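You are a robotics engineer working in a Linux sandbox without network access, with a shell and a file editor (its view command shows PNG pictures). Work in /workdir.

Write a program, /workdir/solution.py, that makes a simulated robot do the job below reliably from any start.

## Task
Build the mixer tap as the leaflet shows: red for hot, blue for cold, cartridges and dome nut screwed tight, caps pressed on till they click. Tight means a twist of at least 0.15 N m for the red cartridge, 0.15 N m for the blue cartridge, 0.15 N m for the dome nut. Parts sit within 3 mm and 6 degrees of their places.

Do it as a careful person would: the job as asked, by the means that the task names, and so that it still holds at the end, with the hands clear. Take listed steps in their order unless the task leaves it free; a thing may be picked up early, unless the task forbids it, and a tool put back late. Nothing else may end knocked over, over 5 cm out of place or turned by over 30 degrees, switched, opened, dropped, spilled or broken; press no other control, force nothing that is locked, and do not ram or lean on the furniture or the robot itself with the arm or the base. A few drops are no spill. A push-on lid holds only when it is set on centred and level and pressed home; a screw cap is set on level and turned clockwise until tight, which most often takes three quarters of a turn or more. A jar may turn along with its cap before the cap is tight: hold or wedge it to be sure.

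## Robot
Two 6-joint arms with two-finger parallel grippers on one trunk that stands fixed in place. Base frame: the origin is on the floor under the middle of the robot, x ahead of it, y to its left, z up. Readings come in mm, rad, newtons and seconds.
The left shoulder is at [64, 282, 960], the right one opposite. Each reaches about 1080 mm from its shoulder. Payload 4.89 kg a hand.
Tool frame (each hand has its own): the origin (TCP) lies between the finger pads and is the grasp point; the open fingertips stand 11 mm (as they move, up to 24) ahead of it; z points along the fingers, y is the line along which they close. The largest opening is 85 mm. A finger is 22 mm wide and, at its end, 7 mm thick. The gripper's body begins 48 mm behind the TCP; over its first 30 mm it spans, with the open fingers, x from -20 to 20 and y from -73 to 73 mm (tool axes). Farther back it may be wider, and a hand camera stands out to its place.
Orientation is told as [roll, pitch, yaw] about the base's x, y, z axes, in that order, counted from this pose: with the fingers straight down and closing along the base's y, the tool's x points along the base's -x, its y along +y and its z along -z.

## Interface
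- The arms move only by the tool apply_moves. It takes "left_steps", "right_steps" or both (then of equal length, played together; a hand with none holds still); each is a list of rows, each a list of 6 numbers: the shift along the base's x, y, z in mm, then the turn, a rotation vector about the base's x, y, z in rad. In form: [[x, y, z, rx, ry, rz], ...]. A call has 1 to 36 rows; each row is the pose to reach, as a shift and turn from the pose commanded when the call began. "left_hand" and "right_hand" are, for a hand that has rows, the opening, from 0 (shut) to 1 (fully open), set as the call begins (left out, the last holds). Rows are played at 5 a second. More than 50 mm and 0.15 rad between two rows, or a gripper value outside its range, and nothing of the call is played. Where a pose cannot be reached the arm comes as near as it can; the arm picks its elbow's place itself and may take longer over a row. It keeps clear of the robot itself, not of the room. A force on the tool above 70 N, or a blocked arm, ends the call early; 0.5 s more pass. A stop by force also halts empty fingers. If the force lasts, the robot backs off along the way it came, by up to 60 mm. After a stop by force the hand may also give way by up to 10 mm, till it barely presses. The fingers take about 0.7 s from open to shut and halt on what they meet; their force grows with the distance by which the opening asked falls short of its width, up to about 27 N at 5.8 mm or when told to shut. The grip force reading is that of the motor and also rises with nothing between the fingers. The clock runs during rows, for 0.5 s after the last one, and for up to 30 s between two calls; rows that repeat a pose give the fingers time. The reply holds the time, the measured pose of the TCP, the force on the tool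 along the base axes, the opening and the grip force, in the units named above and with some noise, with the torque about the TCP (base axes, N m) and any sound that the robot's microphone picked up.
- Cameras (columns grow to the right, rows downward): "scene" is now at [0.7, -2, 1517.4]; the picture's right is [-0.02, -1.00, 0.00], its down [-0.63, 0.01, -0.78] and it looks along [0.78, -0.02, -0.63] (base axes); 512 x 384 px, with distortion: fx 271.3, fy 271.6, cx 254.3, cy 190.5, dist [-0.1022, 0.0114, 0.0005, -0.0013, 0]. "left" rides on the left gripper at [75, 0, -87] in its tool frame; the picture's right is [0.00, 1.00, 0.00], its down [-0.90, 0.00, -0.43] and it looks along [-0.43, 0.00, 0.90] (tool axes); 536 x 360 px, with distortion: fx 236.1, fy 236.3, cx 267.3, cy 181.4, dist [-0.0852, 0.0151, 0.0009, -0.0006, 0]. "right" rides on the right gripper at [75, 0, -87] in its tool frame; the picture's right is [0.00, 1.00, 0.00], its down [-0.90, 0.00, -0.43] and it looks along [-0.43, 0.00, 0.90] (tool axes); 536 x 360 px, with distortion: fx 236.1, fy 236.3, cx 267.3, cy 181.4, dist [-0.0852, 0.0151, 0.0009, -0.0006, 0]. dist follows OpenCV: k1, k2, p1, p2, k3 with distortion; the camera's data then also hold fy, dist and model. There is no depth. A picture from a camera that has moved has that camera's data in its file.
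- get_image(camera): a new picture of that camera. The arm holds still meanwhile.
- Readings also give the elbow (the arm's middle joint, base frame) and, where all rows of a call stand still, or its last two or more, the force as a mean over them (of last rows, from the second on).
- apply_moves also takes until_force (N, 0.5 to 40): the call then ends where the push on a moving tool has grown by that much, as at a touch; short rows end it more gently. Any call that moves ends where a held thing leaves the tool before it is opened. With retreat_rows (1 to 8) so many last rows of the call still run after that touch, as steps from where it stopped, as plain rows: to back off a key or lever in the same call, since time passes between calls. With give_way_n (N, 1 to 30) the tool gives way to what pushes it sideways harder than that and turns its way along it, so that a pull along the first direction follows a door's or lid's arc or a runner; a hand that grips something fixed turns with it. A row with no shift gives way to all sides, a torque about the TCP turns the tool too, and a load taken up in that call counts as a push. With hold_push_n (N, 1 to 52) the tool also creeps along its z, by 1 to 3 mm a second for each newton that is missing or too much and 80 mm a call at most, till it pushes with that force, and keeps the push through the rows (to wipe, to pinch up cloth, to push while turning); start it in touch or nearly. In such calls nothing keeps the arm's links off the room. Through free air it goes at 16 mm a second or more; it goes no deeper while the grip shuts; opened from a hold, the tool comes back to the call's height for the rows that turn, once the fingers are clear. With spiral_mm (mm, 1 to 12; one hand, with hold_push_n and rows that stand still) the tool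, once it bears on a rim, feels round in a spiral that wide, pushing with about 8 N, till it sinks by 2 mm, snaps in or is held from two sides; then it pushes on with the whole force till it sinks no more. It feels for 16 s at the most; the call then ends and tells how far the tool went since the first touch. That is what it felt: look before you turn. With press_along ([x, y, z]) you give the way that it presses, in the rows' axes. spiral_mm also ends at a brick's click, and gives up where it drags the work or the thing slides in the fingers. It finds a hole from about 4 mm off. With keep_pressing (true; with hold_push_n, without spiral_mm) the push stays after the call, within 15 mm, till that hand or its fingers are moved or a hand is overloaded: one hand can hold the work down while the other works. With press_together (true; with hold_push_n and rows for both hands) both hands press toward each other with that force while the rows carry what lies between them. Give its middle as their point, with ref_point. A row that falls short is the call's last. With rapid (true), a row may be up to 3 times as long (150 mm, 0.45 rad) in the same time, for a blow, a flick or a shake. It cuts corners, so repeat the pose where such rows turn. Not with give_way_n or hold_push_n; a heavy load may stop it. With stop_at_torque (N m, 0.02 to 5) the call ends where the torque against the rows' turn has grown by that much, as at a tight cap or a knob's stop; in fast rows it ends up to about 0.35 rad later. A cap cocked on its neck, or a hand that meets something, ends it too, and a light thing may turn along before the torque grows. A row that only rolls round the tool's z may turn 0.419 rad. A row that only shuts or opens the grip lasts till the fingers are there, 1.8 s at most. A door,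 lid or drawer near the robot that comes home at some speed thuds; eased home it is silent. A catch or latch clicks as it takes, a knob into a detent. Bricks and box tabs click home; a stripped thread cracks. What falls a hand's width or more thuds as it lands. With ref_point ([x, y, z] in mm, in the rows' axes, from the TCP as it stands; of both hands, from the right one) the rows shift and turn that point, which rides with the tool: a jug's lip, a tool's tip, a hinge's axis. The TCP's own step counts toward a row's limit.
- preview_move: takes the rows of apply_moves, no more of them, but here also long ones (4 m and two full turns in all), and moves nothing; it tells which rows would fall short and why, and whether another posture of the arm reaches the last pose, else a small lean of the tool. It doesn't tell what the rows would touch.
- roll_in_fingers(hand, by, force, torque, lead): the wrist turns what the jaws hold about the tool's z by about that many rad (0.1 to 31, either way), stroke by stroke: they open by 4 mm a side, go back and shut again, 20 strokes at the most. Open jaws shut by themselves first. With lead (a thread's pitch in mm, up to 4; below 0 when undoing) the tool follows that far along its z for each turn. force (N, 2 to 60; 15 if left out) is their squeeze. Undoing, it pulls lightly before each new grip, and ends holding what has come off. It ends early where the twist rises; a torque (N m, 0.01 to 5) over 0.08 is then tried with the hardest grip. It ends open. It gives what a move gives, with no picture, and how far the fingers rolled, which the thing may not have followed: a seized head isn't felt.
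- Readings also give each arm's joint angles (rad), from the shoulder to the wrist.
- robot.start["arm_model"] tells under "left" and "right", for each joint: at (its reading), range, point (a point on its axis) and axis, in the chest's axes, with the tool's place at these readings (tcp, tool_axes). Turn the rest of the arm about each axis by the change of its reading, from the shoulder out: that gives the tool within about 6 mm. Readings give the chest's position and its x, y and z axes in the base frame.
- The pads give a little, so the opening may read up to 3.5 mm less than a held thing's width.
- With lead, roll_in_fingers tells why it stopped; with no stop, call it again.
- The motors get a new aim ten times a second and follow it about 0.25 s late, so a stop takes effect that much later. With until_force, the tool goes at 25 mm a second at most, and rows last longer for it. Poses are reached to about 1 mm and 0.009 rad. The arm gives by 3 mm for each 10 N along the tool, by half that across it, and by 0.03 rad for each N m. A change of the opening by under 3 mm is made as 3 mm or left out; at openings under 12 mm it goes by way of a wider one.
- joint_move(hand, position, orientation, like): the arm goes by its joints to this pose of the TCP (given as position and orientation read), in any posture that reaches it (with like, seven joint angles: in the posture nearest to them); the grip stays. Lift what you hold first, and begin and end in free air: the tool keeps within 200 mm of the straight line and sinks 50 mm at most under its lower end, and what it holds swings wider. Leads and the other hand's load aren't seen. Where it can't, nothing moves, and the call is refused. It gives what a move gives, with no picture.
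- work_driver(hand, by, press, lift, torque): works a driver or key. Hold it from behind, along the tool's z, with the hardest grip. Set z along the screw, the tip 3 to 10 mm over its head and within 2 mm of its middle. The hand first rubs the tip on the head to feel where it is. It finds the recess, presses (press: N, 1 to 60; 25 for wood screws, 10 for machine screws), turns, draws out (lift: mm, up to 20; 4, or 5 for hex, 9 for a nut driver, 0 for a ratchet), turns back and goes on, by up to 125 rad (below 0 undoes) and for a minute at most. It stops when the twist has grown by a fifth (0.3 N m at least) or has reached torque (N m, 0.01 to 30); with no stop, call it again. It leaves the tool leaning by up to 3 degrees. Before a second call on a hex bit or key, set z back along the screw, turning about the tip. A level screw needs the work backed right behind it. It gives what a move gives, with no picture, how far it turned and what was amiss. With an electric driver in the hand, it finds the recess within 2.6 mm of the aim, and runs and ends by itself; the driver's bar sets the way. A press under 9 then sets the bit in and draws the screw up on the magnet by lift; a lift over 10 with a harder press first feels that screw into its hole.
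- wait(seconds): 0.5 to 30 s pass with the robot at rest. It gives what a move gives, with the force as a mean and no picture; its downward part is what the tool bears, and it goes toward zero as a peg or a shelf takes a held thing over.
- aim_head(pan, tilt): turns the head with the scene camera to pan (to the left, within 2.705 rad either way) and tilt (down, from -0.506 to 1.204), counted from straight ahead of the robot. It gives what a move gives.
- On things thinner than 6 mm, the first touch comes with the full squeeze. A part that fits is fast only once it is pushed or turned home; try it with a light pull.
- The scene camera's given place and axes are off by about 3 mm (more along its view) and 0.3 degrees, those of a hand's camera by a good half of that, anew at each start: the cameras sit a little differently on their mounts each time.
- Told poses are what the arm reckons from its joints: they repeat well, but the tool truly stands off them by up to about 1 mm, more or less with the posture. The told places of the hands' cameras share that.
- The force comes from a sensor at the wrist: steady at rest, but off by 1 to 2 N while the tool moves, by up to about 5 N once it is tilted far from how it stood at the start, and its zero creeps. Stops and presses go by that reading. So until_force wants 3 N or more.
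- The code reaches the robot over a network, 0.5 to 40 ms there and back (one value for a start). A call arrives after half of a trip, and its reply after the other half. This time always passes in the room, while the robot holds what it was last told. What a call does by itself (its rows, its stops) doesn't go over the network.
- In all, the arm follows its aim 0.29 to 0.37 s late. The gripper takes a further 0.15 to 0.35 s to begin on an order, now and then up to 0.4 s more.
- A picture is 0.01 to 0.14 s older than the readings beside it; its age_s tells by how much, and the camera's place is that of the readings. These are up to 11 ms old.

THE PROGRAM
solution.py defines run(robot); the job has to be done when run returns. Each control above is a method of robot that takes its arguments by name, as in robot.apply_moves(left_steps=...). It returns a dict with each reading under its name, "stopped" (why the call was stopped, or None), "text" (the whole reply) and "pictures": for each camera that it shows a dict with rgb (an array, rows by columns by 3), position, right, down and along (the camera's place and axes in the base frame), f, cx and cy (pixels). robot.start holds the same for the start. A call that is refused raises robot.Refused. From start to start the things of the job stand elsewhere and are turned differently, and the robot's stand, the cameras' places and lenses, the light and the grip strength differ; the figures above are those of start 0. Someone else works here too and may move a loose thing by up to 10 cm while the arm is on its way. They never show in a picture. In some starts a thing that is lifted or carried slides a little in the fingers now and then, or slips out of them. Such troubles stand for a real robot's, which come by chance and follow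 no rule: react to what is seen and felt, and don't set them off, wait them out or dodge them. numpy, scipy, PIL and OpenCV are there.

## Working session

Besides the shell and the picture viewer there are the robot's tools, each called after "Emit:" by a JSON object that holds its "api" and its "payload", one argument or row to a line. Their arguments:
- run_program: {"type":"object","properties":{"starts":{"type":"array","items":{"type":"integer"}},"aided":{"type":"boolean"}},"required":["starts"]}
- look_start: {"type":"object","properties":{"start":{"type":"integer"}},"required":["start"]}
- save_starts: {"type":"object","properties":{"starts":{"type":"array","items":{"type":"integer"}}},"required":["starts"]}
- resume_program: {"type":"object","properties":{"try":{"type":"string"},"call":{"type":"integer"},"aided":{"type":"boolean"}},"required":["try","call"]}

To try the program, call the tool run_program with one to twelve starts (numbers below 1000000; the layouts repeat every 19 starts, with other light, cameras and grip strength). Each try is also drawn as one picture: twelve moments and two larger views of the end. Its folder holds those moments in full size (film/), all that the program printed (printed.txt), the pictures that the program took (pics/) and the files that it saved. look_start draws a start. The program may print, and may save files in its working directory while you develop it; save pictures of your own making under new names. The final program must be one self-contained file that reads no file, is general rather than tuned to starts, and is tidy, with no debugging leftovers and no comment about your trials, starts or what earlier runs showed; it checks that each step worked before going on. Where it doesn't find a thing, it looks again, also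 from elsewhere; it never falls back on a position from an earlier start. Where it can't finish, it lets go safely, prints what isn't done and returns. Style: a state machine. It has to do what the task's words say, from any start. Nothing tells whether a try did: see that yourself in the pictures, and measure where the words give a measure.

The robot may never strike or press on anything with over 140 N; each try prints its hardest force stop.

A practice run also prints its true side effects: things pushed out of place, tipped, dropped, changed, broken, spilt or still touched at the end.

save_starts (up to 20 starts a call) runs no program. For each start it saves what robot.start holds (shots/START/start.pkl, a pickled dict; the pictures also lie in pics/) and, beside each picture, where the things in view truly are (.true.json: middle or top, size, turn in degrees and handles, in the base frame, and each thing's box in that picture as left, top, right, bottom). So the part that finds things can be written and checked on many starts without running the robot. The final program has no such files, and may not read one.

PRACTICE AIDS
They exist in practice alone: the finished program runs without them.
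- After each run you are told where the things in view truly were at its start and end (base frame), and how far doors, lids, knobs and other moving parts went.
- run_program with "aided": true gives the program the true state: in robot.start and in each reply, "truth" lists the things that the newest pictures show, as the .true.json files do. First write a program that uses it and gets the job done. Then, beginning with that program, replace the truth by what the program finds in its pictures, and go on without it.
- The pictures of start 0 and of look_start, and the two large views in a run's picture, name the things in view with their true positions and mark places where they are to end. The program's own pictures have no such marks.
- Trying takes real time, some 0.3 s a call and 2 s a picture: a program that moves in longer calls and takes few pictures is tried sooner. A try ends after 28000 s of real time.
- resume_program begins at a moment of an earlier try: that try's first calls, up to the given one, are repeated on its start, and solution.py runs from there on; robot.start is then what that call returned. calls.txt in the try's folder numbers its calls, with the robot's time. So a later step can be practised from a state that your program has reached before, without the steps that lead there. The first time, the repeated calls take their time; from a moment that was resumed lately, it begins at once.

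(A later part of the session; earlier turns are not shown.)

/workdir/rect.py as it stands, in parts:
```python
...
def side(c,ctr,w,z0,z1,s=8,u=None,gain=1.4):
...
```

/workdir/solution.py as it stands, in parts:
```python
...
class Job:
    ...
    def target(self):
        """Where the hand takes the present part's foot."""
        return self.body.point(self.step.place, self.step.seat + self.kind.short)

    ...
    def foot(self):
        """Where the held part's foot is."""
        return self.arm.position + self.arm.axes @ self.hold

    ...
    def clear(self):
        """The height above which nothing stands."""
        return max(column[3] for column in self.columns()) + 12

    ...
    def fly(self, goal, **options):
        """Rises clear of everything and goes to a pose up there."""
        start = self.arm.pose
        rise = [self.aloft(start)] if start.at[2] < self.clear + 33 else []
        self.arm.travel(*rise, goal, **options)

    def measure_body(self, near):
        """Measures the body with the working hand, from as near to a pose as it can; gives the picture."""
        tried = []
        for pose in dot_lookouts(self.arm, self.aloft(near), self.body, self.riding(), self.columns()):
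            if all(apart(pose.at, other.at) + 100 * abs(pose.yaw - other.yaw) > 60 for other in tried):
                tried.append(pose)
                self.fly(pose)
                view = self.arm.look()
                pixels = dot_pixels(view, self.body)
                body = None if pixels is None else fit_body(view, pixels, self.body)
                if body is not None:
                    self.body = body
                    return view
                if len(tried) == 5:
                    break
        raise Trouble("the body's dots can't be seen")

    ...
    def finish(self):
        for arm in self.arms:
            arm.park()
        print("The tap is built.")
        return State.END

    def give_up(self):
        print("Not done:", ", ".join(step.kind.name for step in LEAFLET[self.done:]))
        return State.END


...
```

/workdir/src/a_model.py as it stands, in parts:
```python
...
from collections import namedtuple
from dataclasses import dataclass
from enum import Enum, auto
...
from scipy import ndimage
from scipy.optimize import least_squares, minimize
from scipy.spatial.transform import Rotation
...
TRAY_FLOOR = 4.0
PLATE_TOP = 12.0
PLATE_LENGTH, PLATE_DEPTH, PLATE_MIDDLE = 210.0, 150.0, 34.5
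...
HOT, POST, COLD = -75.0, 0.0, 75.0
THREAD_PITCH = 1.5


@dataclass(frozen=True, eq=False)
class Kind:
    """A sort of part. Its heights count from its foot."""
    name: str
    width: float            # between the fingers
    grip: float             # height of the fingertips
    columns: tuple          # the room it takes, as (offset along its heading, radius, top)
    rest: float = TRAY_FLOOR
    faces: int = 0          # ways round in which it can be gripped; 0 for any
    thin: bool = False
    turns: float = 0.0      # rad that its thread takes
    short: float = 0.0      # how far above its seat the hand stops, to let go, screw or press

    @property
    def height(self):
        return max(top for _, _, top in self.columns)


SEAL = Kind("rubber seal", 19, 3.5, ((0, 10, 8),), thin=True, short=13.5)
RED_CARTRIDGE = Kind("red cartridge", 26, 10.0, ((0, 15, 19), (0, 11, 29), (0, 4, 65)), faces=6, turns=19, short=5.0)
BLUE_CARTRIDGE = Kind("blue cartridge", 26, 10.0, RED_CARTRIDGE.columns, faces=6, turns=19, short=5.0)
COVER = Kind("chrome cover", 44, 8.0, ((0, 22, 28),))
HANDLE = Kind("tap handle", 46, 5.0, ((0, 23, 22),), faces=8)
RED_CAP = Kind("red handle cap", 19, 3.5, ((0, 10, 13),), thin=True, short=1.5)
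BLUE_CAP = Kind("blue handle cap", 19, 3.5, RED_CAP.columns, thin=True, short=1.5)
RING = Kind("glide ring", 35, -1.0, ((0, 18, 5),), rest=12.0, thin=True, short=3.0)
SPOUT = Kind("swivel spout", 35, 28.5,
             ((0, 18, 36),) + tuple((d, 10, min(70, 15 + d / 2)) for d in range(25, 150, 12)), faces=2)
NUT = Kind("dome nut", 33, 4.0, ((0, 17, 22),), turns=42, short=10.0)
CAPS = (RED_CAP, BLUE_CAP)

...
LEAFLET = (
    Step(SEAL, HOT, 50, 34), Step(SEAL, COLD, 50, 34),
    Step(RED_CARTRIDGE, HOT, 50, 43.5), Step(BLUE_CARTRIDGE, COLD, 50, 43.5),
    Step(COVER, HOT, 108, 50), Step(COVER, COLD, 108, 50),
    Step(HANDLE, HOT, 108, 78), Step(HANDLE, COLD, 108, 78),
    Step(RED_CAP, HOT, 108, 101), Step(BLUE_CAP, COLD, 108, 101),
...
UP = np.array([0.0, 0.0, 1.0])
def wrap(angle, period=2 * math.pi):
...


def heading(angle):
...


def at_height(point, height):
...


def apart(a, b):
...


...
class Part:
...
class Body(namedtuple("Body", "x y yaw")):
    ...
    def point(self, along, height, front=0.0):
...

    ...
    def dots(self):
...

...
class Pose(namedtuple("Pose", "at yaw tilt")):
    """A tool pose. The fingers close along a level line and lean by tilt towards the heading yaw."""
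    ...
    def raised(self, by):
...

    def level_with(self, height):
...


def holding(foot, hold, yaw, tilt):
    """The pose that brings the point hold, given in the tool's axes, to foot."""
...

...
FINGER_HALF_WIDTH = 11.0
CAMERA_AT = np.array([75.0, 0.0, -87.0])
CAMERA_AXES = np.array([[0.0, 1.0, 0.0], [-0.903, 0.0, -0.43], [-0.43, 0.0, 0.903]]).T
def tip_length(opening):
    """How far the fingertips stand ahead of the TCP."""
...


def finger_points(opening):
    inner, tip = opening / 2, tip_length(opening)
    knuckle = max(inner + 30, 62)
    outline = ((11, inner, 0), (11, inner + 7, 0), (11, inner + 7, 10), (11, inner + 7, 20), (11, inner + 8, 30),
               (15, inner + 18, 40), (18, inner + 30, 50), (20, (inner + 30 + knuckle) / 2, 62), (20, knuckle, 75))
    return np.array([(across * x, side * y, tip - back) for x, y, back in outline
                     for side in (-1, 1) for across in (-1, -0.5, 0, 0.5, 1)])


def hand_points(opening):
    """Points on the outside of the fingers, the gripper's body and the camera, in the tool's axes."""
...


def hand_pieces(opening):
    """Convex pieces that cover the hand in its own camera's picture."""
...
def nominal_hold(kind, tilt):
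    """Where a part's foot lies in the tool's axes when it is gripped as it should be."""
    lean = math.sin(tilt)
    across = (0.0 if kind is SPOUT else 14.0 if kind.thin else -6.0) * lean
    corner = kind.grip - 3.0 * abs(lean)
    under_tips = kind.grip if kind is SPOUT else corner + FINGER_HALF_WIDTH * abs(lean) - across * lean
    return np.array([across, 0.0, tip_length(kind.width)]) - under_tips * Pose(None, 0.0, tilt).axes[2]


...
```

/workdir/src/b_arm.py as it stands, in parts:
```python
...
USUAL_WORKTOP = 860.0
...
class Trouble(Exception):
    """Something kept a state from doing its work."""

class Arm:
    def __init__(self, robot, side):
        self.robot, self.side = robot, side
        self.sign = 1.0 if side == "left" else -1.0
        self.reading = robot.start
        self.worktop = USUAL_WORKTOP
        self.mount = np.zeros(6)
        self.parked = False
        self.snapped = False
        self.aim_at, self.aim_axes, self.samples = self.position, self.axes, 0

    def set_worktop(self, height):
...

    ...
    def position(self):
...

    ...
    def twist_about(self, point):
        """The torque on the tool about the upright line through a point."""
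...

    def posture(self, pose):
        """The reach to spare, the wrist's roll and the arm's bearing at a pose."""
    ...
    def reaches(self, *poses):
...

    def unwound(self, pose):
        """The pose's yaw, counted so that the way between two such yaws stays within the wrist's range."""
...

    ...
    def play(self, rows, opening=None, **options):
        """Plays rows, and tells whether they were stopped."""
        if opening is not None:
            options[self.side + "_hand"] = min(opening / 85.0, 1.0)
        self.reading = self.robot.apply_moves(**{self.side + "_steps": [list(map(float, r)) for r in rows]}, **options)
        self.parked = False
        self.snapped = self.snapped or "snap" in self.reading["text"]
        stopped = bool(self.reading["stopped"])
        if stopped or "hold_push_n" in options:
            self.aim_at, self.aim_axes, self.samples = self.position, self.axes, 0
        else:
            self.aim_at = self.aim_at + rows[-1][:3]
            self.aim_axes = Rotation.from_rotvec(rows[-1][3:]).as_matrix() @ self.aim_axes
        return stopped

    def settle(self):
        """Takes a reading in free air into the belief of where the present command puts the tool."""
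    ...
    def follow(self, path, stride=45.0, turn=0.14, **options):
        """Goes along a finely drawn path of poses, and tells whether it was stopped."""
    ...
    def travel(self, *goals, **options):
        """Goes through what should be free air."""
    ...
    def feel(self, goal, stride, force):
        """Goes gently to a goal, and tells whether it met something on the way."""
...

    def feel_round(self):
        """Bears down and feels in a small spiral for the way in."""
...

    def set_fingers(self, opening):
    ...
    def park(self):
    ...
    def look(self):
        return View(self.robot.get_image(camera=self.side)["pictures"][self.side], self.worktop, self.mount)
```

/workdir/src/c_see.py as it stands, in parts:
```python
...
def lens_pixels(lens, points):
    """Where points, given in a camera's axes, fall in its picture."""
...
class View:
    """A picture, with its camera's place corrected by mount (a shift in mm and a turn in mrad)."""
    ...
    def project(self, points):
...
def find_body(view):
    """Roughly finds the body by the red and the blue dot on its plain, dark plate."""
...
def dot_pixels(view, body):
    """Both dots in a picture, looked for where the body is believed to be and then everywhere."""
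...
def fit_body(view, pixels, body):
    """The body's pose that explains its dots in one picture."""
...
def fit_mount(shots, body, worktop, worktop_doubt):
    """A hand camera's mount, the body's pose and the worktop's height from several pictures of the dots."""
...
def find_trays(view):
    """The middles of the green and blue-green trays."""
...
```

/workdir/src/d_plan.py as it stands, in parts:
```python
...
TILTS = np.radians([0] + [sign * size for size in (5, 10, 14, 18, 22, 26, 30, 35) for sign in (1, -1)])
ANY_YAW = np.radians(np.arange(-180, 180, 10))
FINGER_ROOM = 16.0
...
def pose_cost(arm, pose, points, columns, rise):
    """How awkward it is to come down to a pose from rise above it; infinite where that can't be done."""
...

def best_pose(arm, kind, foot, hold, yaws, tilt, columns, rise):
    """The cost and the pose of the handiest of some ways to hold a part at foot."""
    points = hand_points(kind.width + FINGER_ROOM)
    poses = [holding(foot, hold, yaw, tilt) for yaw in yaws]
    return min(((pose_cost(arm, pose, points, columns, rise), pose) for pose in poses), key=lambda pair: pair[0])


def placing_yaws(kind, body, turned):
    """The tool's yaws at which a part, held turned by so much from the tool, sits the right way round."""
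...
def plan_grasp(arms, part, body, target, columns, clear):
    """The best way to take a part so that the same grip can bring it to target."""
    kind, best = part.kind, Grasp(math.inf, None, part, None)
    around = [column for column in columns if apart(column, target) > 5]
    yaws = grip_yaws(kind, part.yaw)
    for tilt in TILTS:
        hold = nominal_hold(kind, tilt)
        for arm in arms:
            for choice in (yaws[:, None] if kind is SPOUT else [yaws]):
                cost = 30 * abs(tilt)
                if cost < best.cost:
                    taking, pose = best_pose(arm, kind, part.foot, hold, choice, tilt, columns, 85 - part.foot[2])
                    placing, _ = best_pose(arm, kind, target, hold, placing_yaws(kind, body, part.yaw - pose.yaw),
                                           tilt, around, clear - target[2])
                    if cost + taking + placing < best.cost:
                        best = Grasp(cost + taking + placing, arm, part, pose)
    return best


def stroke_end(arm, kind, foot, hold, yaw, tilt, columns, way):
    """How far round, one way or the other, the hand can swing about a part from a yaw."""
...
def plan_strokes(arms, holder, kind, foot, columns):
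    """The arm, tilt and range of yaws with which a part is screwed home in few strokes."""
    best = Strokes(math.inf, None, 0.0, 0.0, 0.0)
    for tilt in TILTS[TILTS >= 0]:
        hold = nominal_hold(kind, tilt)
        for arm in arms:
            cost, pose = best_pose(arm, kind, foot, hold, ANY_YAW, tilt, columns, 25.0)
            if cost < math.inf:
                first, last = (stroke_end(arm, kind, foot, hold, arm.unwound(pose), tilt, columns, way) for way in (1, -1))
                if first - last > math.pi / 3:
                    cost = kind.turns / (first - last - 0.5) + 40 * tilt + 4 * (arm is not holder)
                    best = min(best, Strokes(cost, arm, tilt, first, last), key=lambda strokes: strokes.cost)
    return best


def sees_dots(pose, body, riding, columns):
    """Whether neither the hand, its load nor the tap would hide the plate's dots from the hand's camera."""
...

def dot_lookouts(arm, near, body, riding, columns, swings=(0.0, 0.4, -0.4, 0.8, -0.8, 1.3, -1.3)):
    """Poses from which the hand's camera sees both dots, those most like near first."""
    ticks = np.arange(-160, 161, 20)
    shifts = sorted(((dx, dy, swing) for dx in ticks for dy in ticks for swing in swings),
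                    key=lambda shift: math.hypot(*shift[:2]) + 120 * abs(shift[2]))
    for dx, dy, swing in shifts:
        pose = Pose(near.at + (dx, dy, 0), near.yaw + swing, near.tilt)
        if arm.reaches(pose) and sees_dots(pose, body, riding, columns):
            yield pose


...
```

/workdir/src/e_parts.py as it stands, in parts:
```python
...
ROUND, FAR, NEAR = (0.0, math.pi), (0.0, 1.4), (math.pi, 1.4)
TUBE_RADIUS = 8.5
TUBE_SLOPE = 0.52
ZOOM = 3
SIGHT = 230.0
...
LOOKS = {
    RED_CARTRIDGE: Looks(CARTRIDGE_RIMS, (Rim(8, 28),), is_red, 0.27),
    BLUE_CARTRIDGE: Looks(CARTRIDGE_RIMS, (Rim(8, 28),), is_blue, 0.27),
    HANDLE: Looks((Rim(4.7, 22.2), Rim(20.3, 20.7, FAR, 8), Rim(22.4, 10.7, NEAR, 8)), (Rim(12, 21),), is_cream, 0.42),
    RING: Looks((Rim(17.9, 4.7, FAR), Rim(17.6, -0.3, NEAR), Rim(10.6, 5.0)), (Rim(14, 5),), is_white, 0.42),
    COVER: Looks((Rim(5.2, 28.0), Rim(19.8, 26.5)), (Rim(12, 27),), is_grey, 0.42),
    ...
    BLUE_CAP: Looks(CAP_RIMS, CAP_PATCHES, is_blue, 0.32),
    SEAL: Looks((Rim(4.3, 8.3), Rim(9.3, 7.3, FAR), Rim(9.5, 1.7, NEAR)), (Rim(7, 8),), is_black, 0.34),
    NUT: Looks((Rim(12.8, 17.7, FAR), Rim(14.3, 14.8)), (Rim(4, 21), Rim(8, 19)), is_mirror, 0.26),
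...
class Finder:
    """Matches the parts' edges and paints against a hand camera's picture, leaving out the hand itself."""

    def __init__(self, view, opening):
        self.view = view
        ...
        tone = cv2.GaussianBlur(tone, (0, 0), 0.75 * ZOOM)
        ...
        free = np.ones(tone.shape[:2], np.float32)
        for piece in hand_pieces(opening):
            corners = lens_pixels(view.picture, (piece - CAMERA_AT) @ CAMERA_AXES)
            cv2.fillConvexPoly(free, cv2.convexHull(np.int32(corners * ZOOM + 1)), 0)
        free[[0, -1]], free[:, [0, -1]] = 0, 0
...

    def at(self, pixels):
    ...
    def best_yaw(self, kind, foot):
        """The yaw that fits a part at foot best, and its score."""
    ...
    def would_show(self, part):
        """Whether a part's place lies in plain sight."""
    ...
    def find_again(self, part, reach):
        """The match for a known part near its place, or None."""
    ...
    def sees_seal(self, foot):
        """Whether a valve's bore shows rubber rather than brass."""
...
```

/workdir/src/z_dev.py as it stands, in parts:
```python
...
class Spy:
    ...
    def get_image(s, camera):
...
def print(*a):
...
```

```bash
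cd /workdir && cp -r src src_v1 && python - <<'E'
import re
def sub(path, old, new, count=1):
    s=open(path).read()
    assert s.count(old)>=1, (path, old)
    open(path,'w').write(s.replace(old,new) if count==0 else s.replace(old,new,count))
A='src/a_model.py'
sub(A,"from scipy.optimize import least_squares, minimize","from scipy.optimize import least_squares")
s=open(A).read()
i=s.index('@dataclass(frozen=True, eq=False)'); j=s.index('CAPS = (RED_CAP')
s=s[:i]+'''@dataclass(frozen=True, eq=False)
class Kind:
    """A sort of part. Its heights count from its foot."""
    name: str
    width: float            # between the fingers
    grip: float             # height of the fingertips
    columns: tuple          # the room it takes, as (offset along its heading, radius, top)
    gauge: tuple            # when it is home, fingers that open this wide meet something at this height
    rest: float = TRAY_FLOOR
    faces: int = 0          # ways round in which it can be gripped; 0 for any
    squeeze: float = 0.0    # the opening asked for to hold it
    short: float = 0.0      # how far above its seat the hand stops, to let go, screw or press
    thin: bool = False
    threaded: bool = False


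SEAL = Kind("rubber seal", 19, 2.5, ((0, 10, 8),), (0, 16), squeeze=16, short=13.5, thin=True)
RED_CARTRIDGE = Kind("red cartridge", 26, 10.0, ((0, 15, 19), (0, 11, 29), (0, 4, 65)), (14, 29),
                     faces=6, short=5, threaded=True)
BLUE_CARTRIDGE = replace(RED_CARTRIDGE, name="blue cartridge")
COVER = Kind("chrome cover", 44, 8.0, ((0, 22, 28),), (15, 28))
HANDLE = Kind("tap handle", 46, 5.0, ((0, 23, 22),), (15, 22), faces=8)
RED_CAP = Kind("red handle cap", 19, 3.5, ((0, 10, 13),), (0, 13), short=1.5, thin=True)
BLUE_CAP = replace(RED_CAP, name="blue handle cap")
RING = Kind("glide ring", 35, -1.0, ((0, 18, 5),), (26, 5), rest=12, short=1, thin=True)
SPOUT = Kind("swivel spout", 35, 28.5, ((0, 18, 36), *((d, 10, min(70, 15 + d / 2)) for d in range(25, 150, 12))),
             (26, 36), faces=2)
NUT = Kind("dome nut", 33, 4.0, ((0, 17, 22),), (0, 22), short=10, threaded=True)
'''+s[j:]
s=s.replace("from dataclasses import dataclass","from dataclasses import dataclass, replace")
s=s.replace("THREAD_PITCH = 1.5\n","THREAD_LEAD = 1.5 / (2 * math.pi)\nTUBE_RADIUS, TUBE_SLOPE = 8.5, 0.52\n")
s=s.replace('''def finger_points(opening):''','''def tip_edge(opening, tilt):
    """The middle of the fingertips' lowest edge, in the tool's axes."""
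    return np.array([FINGER_HALF_WIDTH * np.sign(tilt), 0.0, tip_length(opening)])


def finger_points(opening):''')
open(A,'w').write(s)

B='src/b_arm.py'
sub(B,'''class Arm:''','''class Slipped(Trouble):
    """What the fingers held has left them."""


class Arm:''')
sub(B,'''        self.parked = False
        self.snapped = False
''','''        self.calibrated = self.parked = self.snapped = False
''')
sub(B,'''        stopped = bool(self.reading["stopped"])
''','''        stopped = self.reading["stopped"] or ""
''')
sub(B,'''        return stopped

    def settle''','''        if "left the tool" in stopped:
            raise Slipped("it slipped out of the fingers")
        return bool(stopped)

    def settle''')

D='src/d_plan.py'
sub(D,'''def best_pose(arm, kind, foot, hold, yaws, tilt, columns, rise):
    """The cost and the pose of the handiest of some ways to hold a part at foot."""
    points = hand_points(kind.width + FINGER_ROOM)
    poses = [holding(foot, hold, yaw, tilt) for yaw in yaws]
    return min(((pose_cost(arm, pose, points, columns, rise), pose) for pose in poses), key=lambda pair: pair[0])
''','''def best_pose(arm, width, foot, hold, yaws, tilt, columns, rise):
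    """The cost and the pose of the handiest of some ways to hold a part at foot."""
    points = hand_points(width + FINGER_ROOM)
    poses = [holding(foot, hold, yaw, tilt) for yaw in yaws]
    return min(((pose_cost(arm, pose, points, columns, rise), pose) for pose in poses), key=lambda pair: pair[0])


def touching_pose(arm, spot, opening, yaws, columns):
    """The most upright pose that brings the fingertips to a spot."""
    for tilt in TILTS:
        cost, pose = best_pose(arm, opening, spot, tip_edge(opening, tilt), yaws, tilt, columns, max(120 - spot[2], 20))
        if cost < math.inf:
            return pose
    raise Trouble(f"the {arm.side} hand can't reach there")
''')
sub(D,'''taking, pose = best_pose(arm, kind, part.foot, hold, choice, tilt, columns, 85 - part.foot[2])
                    placing, _ = best_pose(arm, kind, target, hold, placing_yaws(kind, body, part.yaw - pose.yaw),
                                           tilt, around, clear - target[2])''','''taking, pose = best_pose(arm, kind.width, part.foot, hold, choice, tilt, columns, 80.0)
                    placing, _ = best_pose(arm, kind.width, target, hold, placing_yaws(kind, body, part.yaw - pose.yaw),
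                                           tilt, around, clear - target[2])''')
sub(D,"cost, pose = best_pose(arm, kind, foot, hold, ANY_YAW","cost, pose = best_pose(arm, kind.width, foot, hold, ANY_YAW")
sub(D,"cost = kind.turns / (first - last - 0.5)","cost = kind.short / THREAD_LEAD / (first - last - 0.5)")
s=open(D).read()
i=s.index('def dot_lookouts')
s=s[:i]+'''def dot_lookouts(arm, near, body, riding, columns, swings):
    """Poses from which the hand's camera sees both dots, those most like near first. None lies far behind the tap."""
    ticks = np.arange(-160, 161, 20)
    shifts = sorted(((dx, dy, swing) for dx in ticks for dy in ticks for swing in swings),
                    key=lambda shift: math.hypot(*shift[:2]) + 120 * abs(shift[2]))
    for dx, dy, swing in shifts:
        pose = Pose(near.at + (dx, dy, 0), near.yaw + swing, near.tilt)
        farthest = max(pose.at[0], (pose.at + pose.axes @ CAMERA_AT)[0])
        if farthest < body.x + 120 and arm.reaches(pose) and sees_dots(pose, body, riding, columns):
            yield pose


def overhead(arm, point, height, swing=0.0):
    """A pose from which the hand's camera has a clear look down on a point."""
    yaw = arm.posture(Pose(at_height(point, height), 0.0, 0.0))[2] - 0.16 * arm.sign + swing
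    return Pose(at_height(point, height) + 30 * heading(yaw), yaw, 0.0)
'''
open(D,'w').write(s)

E='src/e_parts.py'
sub(E,"TUBE_RADIUS = 8.5\nTUBE_SLOPE = 0.52\n","")
sub(E,"is_black, 0.34)","is_black, 0.39)")
sub(E,'''against a hand camera's picture, leaving out the hand itself."""

    def __init__(self, view, opening):''','''against a hand camera's picture, leaving out the hand and some columns."""

    def __init__(self, view, opening, columns=()):''')
sub(E,'''        for piece in hand_pieces(opening):
            corners = lens_pixels(view.picture, (piece - CAMERA_AT) @ CAMERA_AXES)
            cv2.fillConvexPoly''','''        hidden = [lens_pixels(view.picture, (piece - CAMERA_AT) @ CAMERA_AXES) for piece in hand_pieces(opening)]
        hidden += [view.project(np.array([(x, y, z) + radius * heading(a) for a in np.arange(0, 6.2, 0.4)
                                          for z in (PLATE_TOP, top)])) for x, y, radius, top in columns]
        for corners in hidden:
            cv2.fillConvexPoly''')
E
cat > src/f_job.py <<'E'

# ---------------------------------------------------------------- the job


MOST_SETBACKS = 8
MOST_STROKES = 60
HEIGHT_TOLERANCE = 2.5
HEADING_TOLERANCE = math.radians(2.5)
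SNUG_TWIST, TIGHT_TWIST = 0.13, 0.26
CAP_PUSH = 20.0
SWINGS = (0.0, 0.4, -0.4, 0.8, -0.8, 1.3, -1.3)


class State(Enum):
    LOCATE = auto()
    CALIBRATE = auto()
    SURVEY = auto()
    CHOOSE = auto()
    SEARCH = auto()
    APPROACH = auto()
    GRIP = auto()
    CARRY = auto()
    LOWER = auto()
    SEAT = auto()
    CLICK = auto()
    START_THREAD = auto()
    SCREW = auto()
    RELEASE = auto()
    CHECK = auto()
    RETAKE = auto()
    ALIGN = auto()
    NEXT = auto()
    RECOVER = auto()
    GIVE_UP = auto()
    END = auto()


class Job:
    """The state machine. Each state is the method of its name, which gives the next state."""

    def __init__(self, robot):
        self.robot = robot
        self.arms = [Arm(robot, "left"), Arm(robot, "right")]
        self.arm = self.arms[0]
        self.body = None
        self.trays = []
        self.loose = []         # the parts that lie about
        self.stands = []        # columns for what the spout lay on
        self.done = 0           # steps of the leaflet
        self.begin_step()

    def begin_step(self):
        self.setbacks = 0
        self.blocks = []        # columns for what the fingers have met
        self.grasp = None
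        self.hold = None        # where the held part's foot lies in the tool's axes
        self.turned = 0.0       # the held part's yaw from the tool's
        self.last_seen = None
        self.placed = False     # whether the part may be on the tap
        self.fastened = False   # whether it has clicked or come tight
        self.level = 0.0        # its foot's height on the tap
        self.yaw = 0.0          # its yaw there

    def run(self):
        state = State.LOCATE
        while state is not State.END:
            try:
                state = getattr(self, state.name.lower())()
            except (Trouble, self.robot.Refused) as trouble:
                if isinstance(trouble, Slipped) and self.hold is not None:
                    self.lose_hold()
                state = State.END if state is State.GIVE_UP else self.setback(trouble, State.RECOVER)

    def setback(self, reason, remedy):
        print(f"Step {self.done + 1}, {self.kind.name}: {reason}")
        self.setbacks += 1
        return remedy if self.setbacks <= MOST_SETBACKS else State.GIVE_UP

    # -- what is where

    @property
    def step(self):
        return LEAFLET[self.done]

    @property
    def kind(self):
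        return self.step.kind

    @property
    def target(self):
        """Where the hand takes the present part's foot."""
        return self.body.point(self.step.place, self.step.seat + self.kind.short)

    @property
    def foot(self):
        """Where the held part's foot is."""
        return self.arm.position + self.arm.axes @ self.hold

    def tap_columns(self, steps):
        parts = [Part(step.kind, self.body.point(step.place, step.seat), self.body.front) for step in LEAFLET[:steps]]
        return self.body.columns() + [column for part in parts for column in part.columns()]

    def columns(self, without=None):
        """All that stands in the hand's way."""
        loose = [column for part in self.loose if part is not without for column in part.columns()]
        return self.tap_columns(self.done + self.placed) + self.stands + self.blocks + loose

    def around_target(self):
        return [column for column in self.columns() if apart(column, self.target) > 5]

    @property
    def clear(self):
        """The height above which nothing stands."""
        return max(column[3] for column in self.columns()) + 12

    def aloft(self, pose):
        hanging = 0.0 if self.hold is None else -(pose.axes @ self.hold)[2]
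        return pose.level_with(self.clear + max(hanging, 36.0))

    def riding(self):
        """Points of the fingers and of what they hold, in the tool's axes."""
        points = [finger_points(self.arm.opening)]
        if self.hold is not None:
            axes = Pose(None, 0.0, self.grasp.pose.tilt).axes
            points += [self.hold + (offset * heading(self.turned) + radius * heading(a) + height * UP) @ axes
                       for offset, radius, top in self.kind.columns for a in np.arange(0, 6.2, 0.4)
                       for height in np.linspace(top - 20 if offset else 0, top, 4)]
        return np.vstack(points)

    def placing_pose(self):
        yaws = placing_yaws(self.kind, self.body, self.turned)
        cost, pose = best_pose(self.arm, self.kind.width, self.target, self.hold, yaws, self.grasp.pose.tilt,
                               self.around_target(), self.step.mouth + 8 - self.target[2])
        if cost == math.inf:
            raise Trouble("the hand can't bring it to its place")
        return pose

    # -- moves

    def use(self, arm):
        for other in self.arms:
            if other is not arm:
                other.park()
        self.arm = arm

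    def rise(self):
        above = self.aloft(self.arm.pose)
        if self.arm.position[2] < above.at[2] - 3:
            self.arm.travel(above, stride=20)

    def fly(self, goal, **options):
        """Rises clear of everything and goes to a pose up there."""
        self.rise()
        self.arm.travel(goal, **options)

    def swing(self, axis, hold, last, tilt, lead, **options):
        """Swings the hand about a part's axis to the yaw last. Gives whether it was stopped and how far it turned."""
        arm = self.arm
        first = arm.unwound(arm.pose)
        path = [holding(at_height(axis, max(axis[2] + lead * (yaw - first), self.step.seat)), hold, yaw, tilt)
                for yaw in np.linspace(first, last, int(abs(last - first) / 0.005) + 2)[1:]]
        stopped = arm.follow(path, **options)
        return stopped, first - arm.unwound(arm.pose)

    def lose_hold(self):
        self.last_seen, self.yaw = self.foot, self.arm.pose.yaw + self.turned
        self.placed = apart(self.foot, self.target) < 50
        self.hold = None

    def let_go(self):
        self.arm.set_fingers(self.kind.width + FINGER_ROOM)
        self.lose_hold()

    def free_hand(self):
        """Leaves what the hand holds on the tap, or else where it came from, and rises."""
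        arm = self.arm
        if self.hold is not None:
            if apart(self.foot, self.target) > 8 or self.foot[2] > self.step.mouth:
                back = holding(self.grasp.part.foot, self.hold, self.grasp.pose.yaw, self.grasp.pose.tilt)
                self.fly(self.aloft(back))
                arm.feel(back.raised(-3), 3.0, 5)
            self.let_go()
        elif self.placed and arm.position[2] < self.clear + 30:
            arm.set_fingers(max(arm.opening, self.kind.width + FINGER_ROOM))
        self.rise()

    # -- measurements

    def measure_body(self, near):
        """Measures the body with the working hand, from as near to a pose as it can. Tells whether that worked."""
        swings, tried = SWINGS[:3] if self.kind is SPOUT else SWINGS, []
        for pose in dot_lookouts(self.arm, self.aloft(near), self.body, self.riding(), self.columns(), swings):
            if all(apart(pose.at, other.at) + 100 * abs(pose.yaw - other.yaw) > 60 for other in tried):
                tried.append(pose)
                self.fly(pose)
                view = self.arm.look()
                pixels = dot_pixels(view, self.body)
                body = None if pixels is None else fit_body(view, pixels, self.body)
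                if body is not None:
                    self.body = body
                    return True
                if len(tried) == 5:
                    break
        return False

    def touch(self, pose, opening, force):
        """Comes down with the fingertips towards a pose. Gives how far above it they are stopped."""
        arm = self.arm
        self.fly(self.aloft(pose), opening=opening)
        if not arm.feel(pose.raised(8), 5.0, 5):
            arm.feel(pose.raised(-7 - 0.3 * force), 1.0, force)
        excess = arm.position[2] - pose.at[2]
        self.rise()
        return excess

    def scan(self, point, swing=0.0):
        """Looks down on a spot with the hand on that side."""
        self.use(max(self.arms, key=lambda arm: arm.sign * point[1]))
        self.fly(overhead(self.arm, point, 200, swing), opening=0)
        self.note_parts()

    def note_parts(self):
        """Brings the list of loose parts up to date with a new picture."""
        finder = Finder(self.arm.look(), self.arm.opening, self.tap_columns(self.done))
        seen = finder.parts(self.body)
        for old in self.loose:
            twin = next((new for new in seen if apart(new.foot, old.foot) < 15), None)
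            if twin is None and (not finder.would_show(old) or finder.find_again(old, 3)):
                seen.append(old)
            elif twin is not None and twin.kind is not old.kind and not finder.would_show(twin):
                seen[seen.index(twin)] = old
        self.loose = seen

    def spout_heading(self):
        hub = self.body.point(POST, next(step.seat for step in LEAFLET if step.kind is SPOUT))
        for swing in SWINGS[:5]:
            self.fly(overhead(self.arm, hub + 50 * heading(self.body.front), self.clear + 70, swing), opening=0)
            yaw, score = Finder(self.arm.look(), 0).best_yaw(SPOUT, hub)
            if score > LOOKS[SPOUT].least:
                return hub, yaw
        raise Trouble("the spout's arm can't be seen")

    # -- states

    def locate(self):
        """Finds the body and the trays with the head's camera."""
        for arm in self.arms:
            arm.park()
        for pan in (0.0, 0.35, -0.35):
            self.robot.aim_head(pan=pan, tilt=0.7)
            scene = View(self.robot.get_image(camera="scene")["pictures"]["scene"], USUAL_WORKTOP)
            body, self.trays = find_body(scene), find_trays(scene) or self.trays
            if body is not None:
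                self.body = body
                break
        if self.body is None:
            return self.setback("the mixer body can't be found", State.GIVE_UP)
        return State.CALIBRATE

    def calibrate(self):
        """Finds how a hand's camera sits, and how high the worktop is for that arm."""
        arm = next((arm for arm in self.arms if not arm.calibrated), None)
        if arm is None:
            return State.CHECK if self.placed else State.SURVEY
        self.use(arm)
        middle = at_height(self.body.dots().mean(0), 165)
        bearing = arm.posture(Pose(middle, 0.0, 0.0))[2]
        shots = []
        for yaw in bearing + np.array([-2.5, -1.25, 0.0, 1.25, 2.5]):
            near = Pose(middle + 40 * heading(yaw), yaw, 0.0)
            pose = next(dot_lookouts(arm, near, self.body, finger_points(0), self.columns(), SWINGS[:3]), None)
            if pose is not None:
                self.fly(pose, opening=0)
                view = arm.look()
                pixels = dot_pixels(view, self.body)
                if pixels is not None:
                    shots.append((view.picture, pixels))
        if len(shots) < 3:
            raise Trouble("the body's dots can't be seen")
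        _, body, worktop, misfit = fit_mount(shots, self.body, arm.worktop, 30.0)
        if misfit > 0.6 + 0.1 * self.setbacks:
            raise Trouble("the pictures of the body don't agree")
        self.body = body
        arm.set_worktop(worktop)
        excess = self.touch(touching_pose(arm, body.point(POST, PLATE_TOP, 80), 0, ANY_YAW, self.columns()), 0, 4)
        if abs(excess) > 6:
            raise Trouble("the plate is not felt where it was seen")
        arm.set_worktop(worktop + excess)
        arm.mount, self.body, _, _ = fit_mount(shots, body, arm.worktop, 0.01)
        arm.calibrated = True
        return State.CALIBRATE

    def survey(self):
        for tray in sorted(self.trays, key=lambda tray: -self.arm.sign * tray[1]):
            self.scan(tray)
        return State.CHOOSE

    def choose(self):
        """Picks out a part for this step, rather a clear match in a tray than a doubtful one beside it."""
        grasps = [plan_grasp(self.arms, part, self.body, self.target, self.columns(part), self.clear)
                  for part in self.loose if part.kind is self.kind]
        if not grasps:
            return State.SEARCH
        self.grasp = min(grasps, key=lambda grasp: grasp.cost + 40 * (grasp.part.foot[2] == 0) - 30 * grasp.part.score)
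        if self.grasp.arm is None:
            self.blocks = []
            raise Trouble("no hand can take it")
        self.use(self.grasp.arm)
        return State.APPROACH

    def search(self):
        """Looks where the part was last, then at the trays, round the tap and along the worktop."""
        plate = self.body.point(POST, 0, PLATE_MIDDLE)
        row = [plate + (0, across, 0) for across in (0, 150, 300, 450, -150, -300, -450)]
        spots = [self.last_seen] * (self.last_seen is not None) + self.trays + row
        for swing in (0.0, 1.5, -1.5):
            for spot in spots:
                self.scan(spot, swing)
                if any(part.kind is self.kind for part in self.loose):
                    return State.CHOOSE
        return self.setback("it can't be found", State.GIVE_UP)

    def approach(self):
        """Looks at the part from above and again from just over it."""
        arm, kind, self.last_seen = self.arm, self.kind, self.grasp.part.foot
        self.fly(self.aloft(self.grasp.pose), opening=kind.width + FINGER_ROOM)
        self.note_parts()
        part = next((part for part in self.loose if part.kind is kind and apart(part.foot, self.last_seen) < 15), None)
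        if part is None:
            return self.setback("it is not where it was", State.SEARCH)
        grasp = plan_grasp([arm], part, self.body, self.target, self.columns(part), self.clear)
        if grasp.arm is None:
            return self.setback("this hand can't take it", State.CHOOSE)
        self.fly(self.aloft(grasp.pose))
        arm.feel(grasp.pose.raised(max(top for offset, _, top in kind.columns if not offset) + 12 - kind.grip), 5.0, 6)
        seen = Finder(arm.look(), arm.opening).find_again(part, 8)
        self.loose.remove(part)
        if seen is None:
            return self.setback("it is not there on a closer look", State.SEARCH)
        self.loose.append(seen)
        yaw = grasp.pose.yaw + (wrap(seen.yaw - part.yaw, 2 * math.pi / kind.faces) if kind.faces else 0.0)
        pose = holding(seen.foot, nominal_hold(kind, grasp.pose.tilt), yaw, grasp.pose.tilt)
        self.grasp = grasp._replace(part=seen, pose=pose)
        arm.travel(pose.level_with(arm.position[2] - 3))
        return State.GRIP

    def grip(self):
        """Goes down round the part, shuts the fingers and lifts it a little."""
        arm, kind, part, pose = self.arm, self.kind, self.grasp.part, self.grasp.pose
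        if arm.feel(pose, 4.0, 6) and arm.position[2] > pose.at[2] + 2.5:
            tips = [arm.position + arm.axes @ (0, side * (arm.opening / 2 + 3), tip_length(arm.opening)) for side in (-1, 1)]
            self.blocks += [(x, y, 1, z + 3) for x, y, z in tips]
            self.rise()
            return self.setback("the fingers met something on the way down", State.CHECK if self.placed else State.CHOOSE)
        arm.settle()
        arm.set_fingers(kind.squeeze)
        if abs(arm.opening + 1 - kind.width) > 3.5:
            arm.set_fingers(kind.width + FINGER_ROOM)
            self.rise()
            return self.setback("the fingers did not get it", State.CHECK if self.placed else State.CHOOSE)
        self.hold = (part.foot - arm.position) @ arm.axes * (1, 0, 1)
        self.turned = part.yaw - arm.pose.yaw
        self.loose = [other for other in self.loose if apart(other.foot, part.foot) > 15]
        if kind is SPOUT and not self.placed:
            self.stands += [(x, y, radius, 42) for x, y, radius, _ in part.columns()]
        on_tap, self.placed = self.placed, False
        if not arm.feel(pose.raised(40 if kind is SPOUT else 12), 4.0, 8):
            return State.CARRY
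        if on_tap:
            return State.SEAT
        raise Trouble("it can't be lifted")

    def carry(self):
        """Takes the part over the tap and measures the body on the way."""
        self.rise()
        start, goal = self.arm.pose, self.aloft(self.placing_pose())
        if self.kind is SPOUT:
            # Its long arm swings round in front, clear of what stands behind the trays.
            front = (start.at + goal.at) / 2 - (80, 0, 0)
            self.arm.travel(start._replace(at=front), goal._replace(at=front))
        if not self.measure_body(goal):
            raise Trouble("the body's dots can't be seen")
        return State.LOWER

    def lower(self):
        """Brings the part down, slowly over the mouth of its place, until it meets something."""
        pose, mouth = self.placing_pose(), self.step.mouth - self.target[2]
        self.fly(self.aloft(pose))
        self.arm.snapped = False
        for rise, stride in ((mouth + 8, 5.0), (max(mouth - 12, -4.0), 1.5), (-4.0, 2.5)):
            if self.arm.feel(pose.raised(rise), stride, 5):
                return State.SEAT
        return self.setback("it met nothing at its place", State.CARRY)

    def seat(self):
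        """Helps a part in that is held up. One that has slid in the fingers seems to stay a little high."""
        if self.foot[2] > self.target[2] + 1.5:
            self.arm.feel_round()
        if self.foot[2] > self.target[2] + min(4 + 2 * self.setbacks, 10):
            return self.setback("it did not go in", State.CARRY)
        return State.START_THREAD if self.kind.threaded else State.CLICK if self.kind in CAPS else State.RELEASE

    def click(self):
        if not self.arm.snapped:
            self.arm.feel(self.arm.pose.raised(-16), 1.0, CAP_PUSH)
        self.fastened = self.arm.snapped
        return State.RELEASE

    def start_thread(self):
        """Gives the part its first turn with the grip that brought it."""
        arm, tilt, foot = self.arm, self.grasp.pose.tilt, self.foot
        last = stroke_end(arm, self.kind, foot, self.hold, arm.unwound(arm.pose), tilt, self.around_target(), -1)
        _, turn = self.swing(foot, self.hold, last, tilt, THREAD_LEAD, turn=0.1, stop_at_torque=SNUG_TWIST)
        self.level = max(min(foot[2], self.target[2]) - THREAD_LEAD * turn, self.step.seat)
        self.let_go()
        return State.SCREW

    def screw(self):
        """Turns the part stroke by stroke, quickly until it is snug and then slowly until it is tight."""
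        kind = self.kind
        strokes = plan_strokes(self.arms, self.arm, kind, self.target, self.around_target())
        if strokes.arm is None:
            raise Trouble("no hand can turn it")
        arm, tilt, hold = strokes.arm, strokes.tilt, nominal_hold(kind, strokes.tilt)
        around = apart(arm.position + arm.axes @ hold, self.target) < 5 and arm.position[2] < self.clear + 20
        if not around or abs(tilt - arm.pose.tilt) > 0.02:
            self.rise()
            self.use(arm)
            yaw = (strokes.first + strokes.last) / 2
            self.measure_body(holding(self.target, hold, yaw, tilt))
            entry = holding(at_height(self.target, self.level), hold, yaw, tilt)
            self.fly(self.aloft(entry), opening=kind.width + FINGER_ROOM)
            if arm.feel(entry, 4.0, 6):
                raise Trouble("the fingers met something on the way down")
        to_go, stops = (self.level - self.step.seat) / THREAD_LEAD + 4 * math.pi, 0
        for _ in range(MOST_STROKES):
            foot = at_height(self.target, self.level)
            first = min(strokes.first, strokes.last + 3.0) if stops else strokes.first
            first -= (first - self.yaw - math.pi / 2) % (math.pi / 3) if kind.faces else 0.0
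            self.swing(foot, hold, first, tilt, 0.0)
            arm.settle()
            arm.set_fingers(0)
            if stops:
                stopped, turn = self.swing(foot, hold, max(strokes.last, first - 1.0), tilt, THREAD_LEAD,
                                           turn=0.03, stop_at_torque=TIGHT_TWIST)
            else:
                stopped, turn = self.swing(foot, hold, strokes.last, tilt, THREAD_LEAD, turn=0.1, stop_at_torque=SNUG_TWIST)
            loaded = arm.twist_about(foot)
            arm.set_fingers(kind.width + FINGER_ROOM)
            self.level, self.yaw = max(self.level - THREAD_LEAD * turn, self.step.seat), arm.pose.yaw - math.pi / 2
            to_go, stops = to_go - turn, stops + 1 if stopped else 0
            self.fastened = stops > 2 or (stops == 2 and abs(loaded - arm.twist_about(foot)) > 0.19)
            if self.fastened or to_go < 0:
                break
        self.rise()
        return State.CHECK

    def release(self):
        self.let_go()
        self.rise()
        return State.CHECK

    def check(self):
        """Feels for the part's top. A cap that has not clicked is pressed home with the same move."""
        step, kind, (opening, top) = self.step, self.kind, self.kind.gauge
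        self.measure_body(holding(self.target, np.zeros(3), self.arm.pose.yaw, self.arm.pose.tilt))
        seat = self.body.point(step.place, step.seat)
        around = [column for column in self.around_target() if kind is not SPOUT or apart(column, seat) > 30]
        pose = touching_pose(self.arm, seat + top * UP, opening, ANY_YAW, around)
        excess = self.touch(pose, opening, 1.4 * CAP_PUSH if kind in CAPS and not self.fastened else 4)
        self.level = step.seat + excess
        if excess < -HEIGHT_TOLERANCE or (kind is SEAL and not Finder(self.arm.look(), opening).sees_seal(seat)):
            self.placed = self.fastened = False
            return self.setback("it is not on the tap", State.SEARCH)
        if kind.threaded and excess < kind.short - 2 and not (self.fastened and excess < HEIGHT_TOLERANCE):
            return self.setback("it is not tight yet", State.SCREW)
        if excess > HEIGHT_TOLERANCE:
            self.level += top - max(height for offset, _, height in kind.columns if not offset) if kind is SEAL else 0.0
            return self.setback(f"it stands {excess:.0f} mm too high", State.RETAKE)
        return State.ALIGN if kind in (SPOUT, NUT) else State.NEXT

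    def retake(self):
        """Comes over a part that has not gone down on the tap, to set it on anew."""
        part, self.fastened = Part(self.kind, at_height(self.target, self.level), self.yaw), False
        around = [column for column in self.around_target() if self.kind is not SPOUT or apart(column, part.foot) > 30]
        grasp = plan_grasp([self.arm], part, self.body, self.target, around, self.clear)
        if grasp.arm is None:
            raise Trouble("the hand can't take it off again")
        self.grasp = grasp
        self.fly(self.aloft(grasp.pose).raised(max(self.level - self.step.seat - 10, 0)), opening=self.kind.width + FINGER_ROOM)
        return State.GRIP

    def align(self):
        """Sees that the spout points out over the plate's front, and else leads it there between the fingers."""
        hub, yaw = self.spout_heading()
        error = wrap(yaw - self.body.front)
        if abs(error) < HEADING_TOLERANCE:
            return State.NEXT
        arm, opening, turn = self.arm, 2 * TUBE_RADIUS + FINGER_ROOM, -np.clip(error, -0.5, 0.5)
        spot = hub + 55 * (heading(yaw) + TUBE_SLOPE * UP) - TUBE_RADIUS * UP
        beside = [column for column in self.columns() if abs((at_height(column, 0) - hub) @ heading(self.body.yaw)) > 5]
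        pose = touching_pose(arm, spot, opening, (yaw, yaw + math.pi), beside)
        self.fly(self.aloft(pose), opening=opening)
        if not arm.feel(pose, 4.0, 6):
            arm.feel(holding(hub, (hub - pose.at) @ pose.axes, pose.yaw + turn, pose.tilt), 2.0, 8)
            arm.set_fingers(2 * TUBE_RADIUS)
            arm.set_fingers(opening)
        self.rise()
        return self.setback(f"the spout pointed {math.degrees(error):.0f} degrees off", State.ALIGN)

    def next(self):
        if self.step is LEAFLET[-1]:
            for arm in self.arms:
                arm.park()
            print("The tap is built.")
            return State.END
        self.done += 1
        self.begin_step()
        return State.CHOOSE

    def recover(self):
        if self.body is not None:
            self.free_hand()
        if self.last_seen is not None and all(arm.calibrated for arm in self.arms) and self.setbacks < 3:
            return State.CHECK if self.placed else State.SEARCH
        return State.LOCATE

    def give_up(self):
        print("Not done:", ", ".join(step.kind.name for step in LEAFLET[self.done:]))
        if self.body is not None:
            self.free_hand()
        for arm in self.arms:
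            arm.park()
        return State.END


def run(robot):
    Job(robot).run()
E
```

```text
(no output)
```

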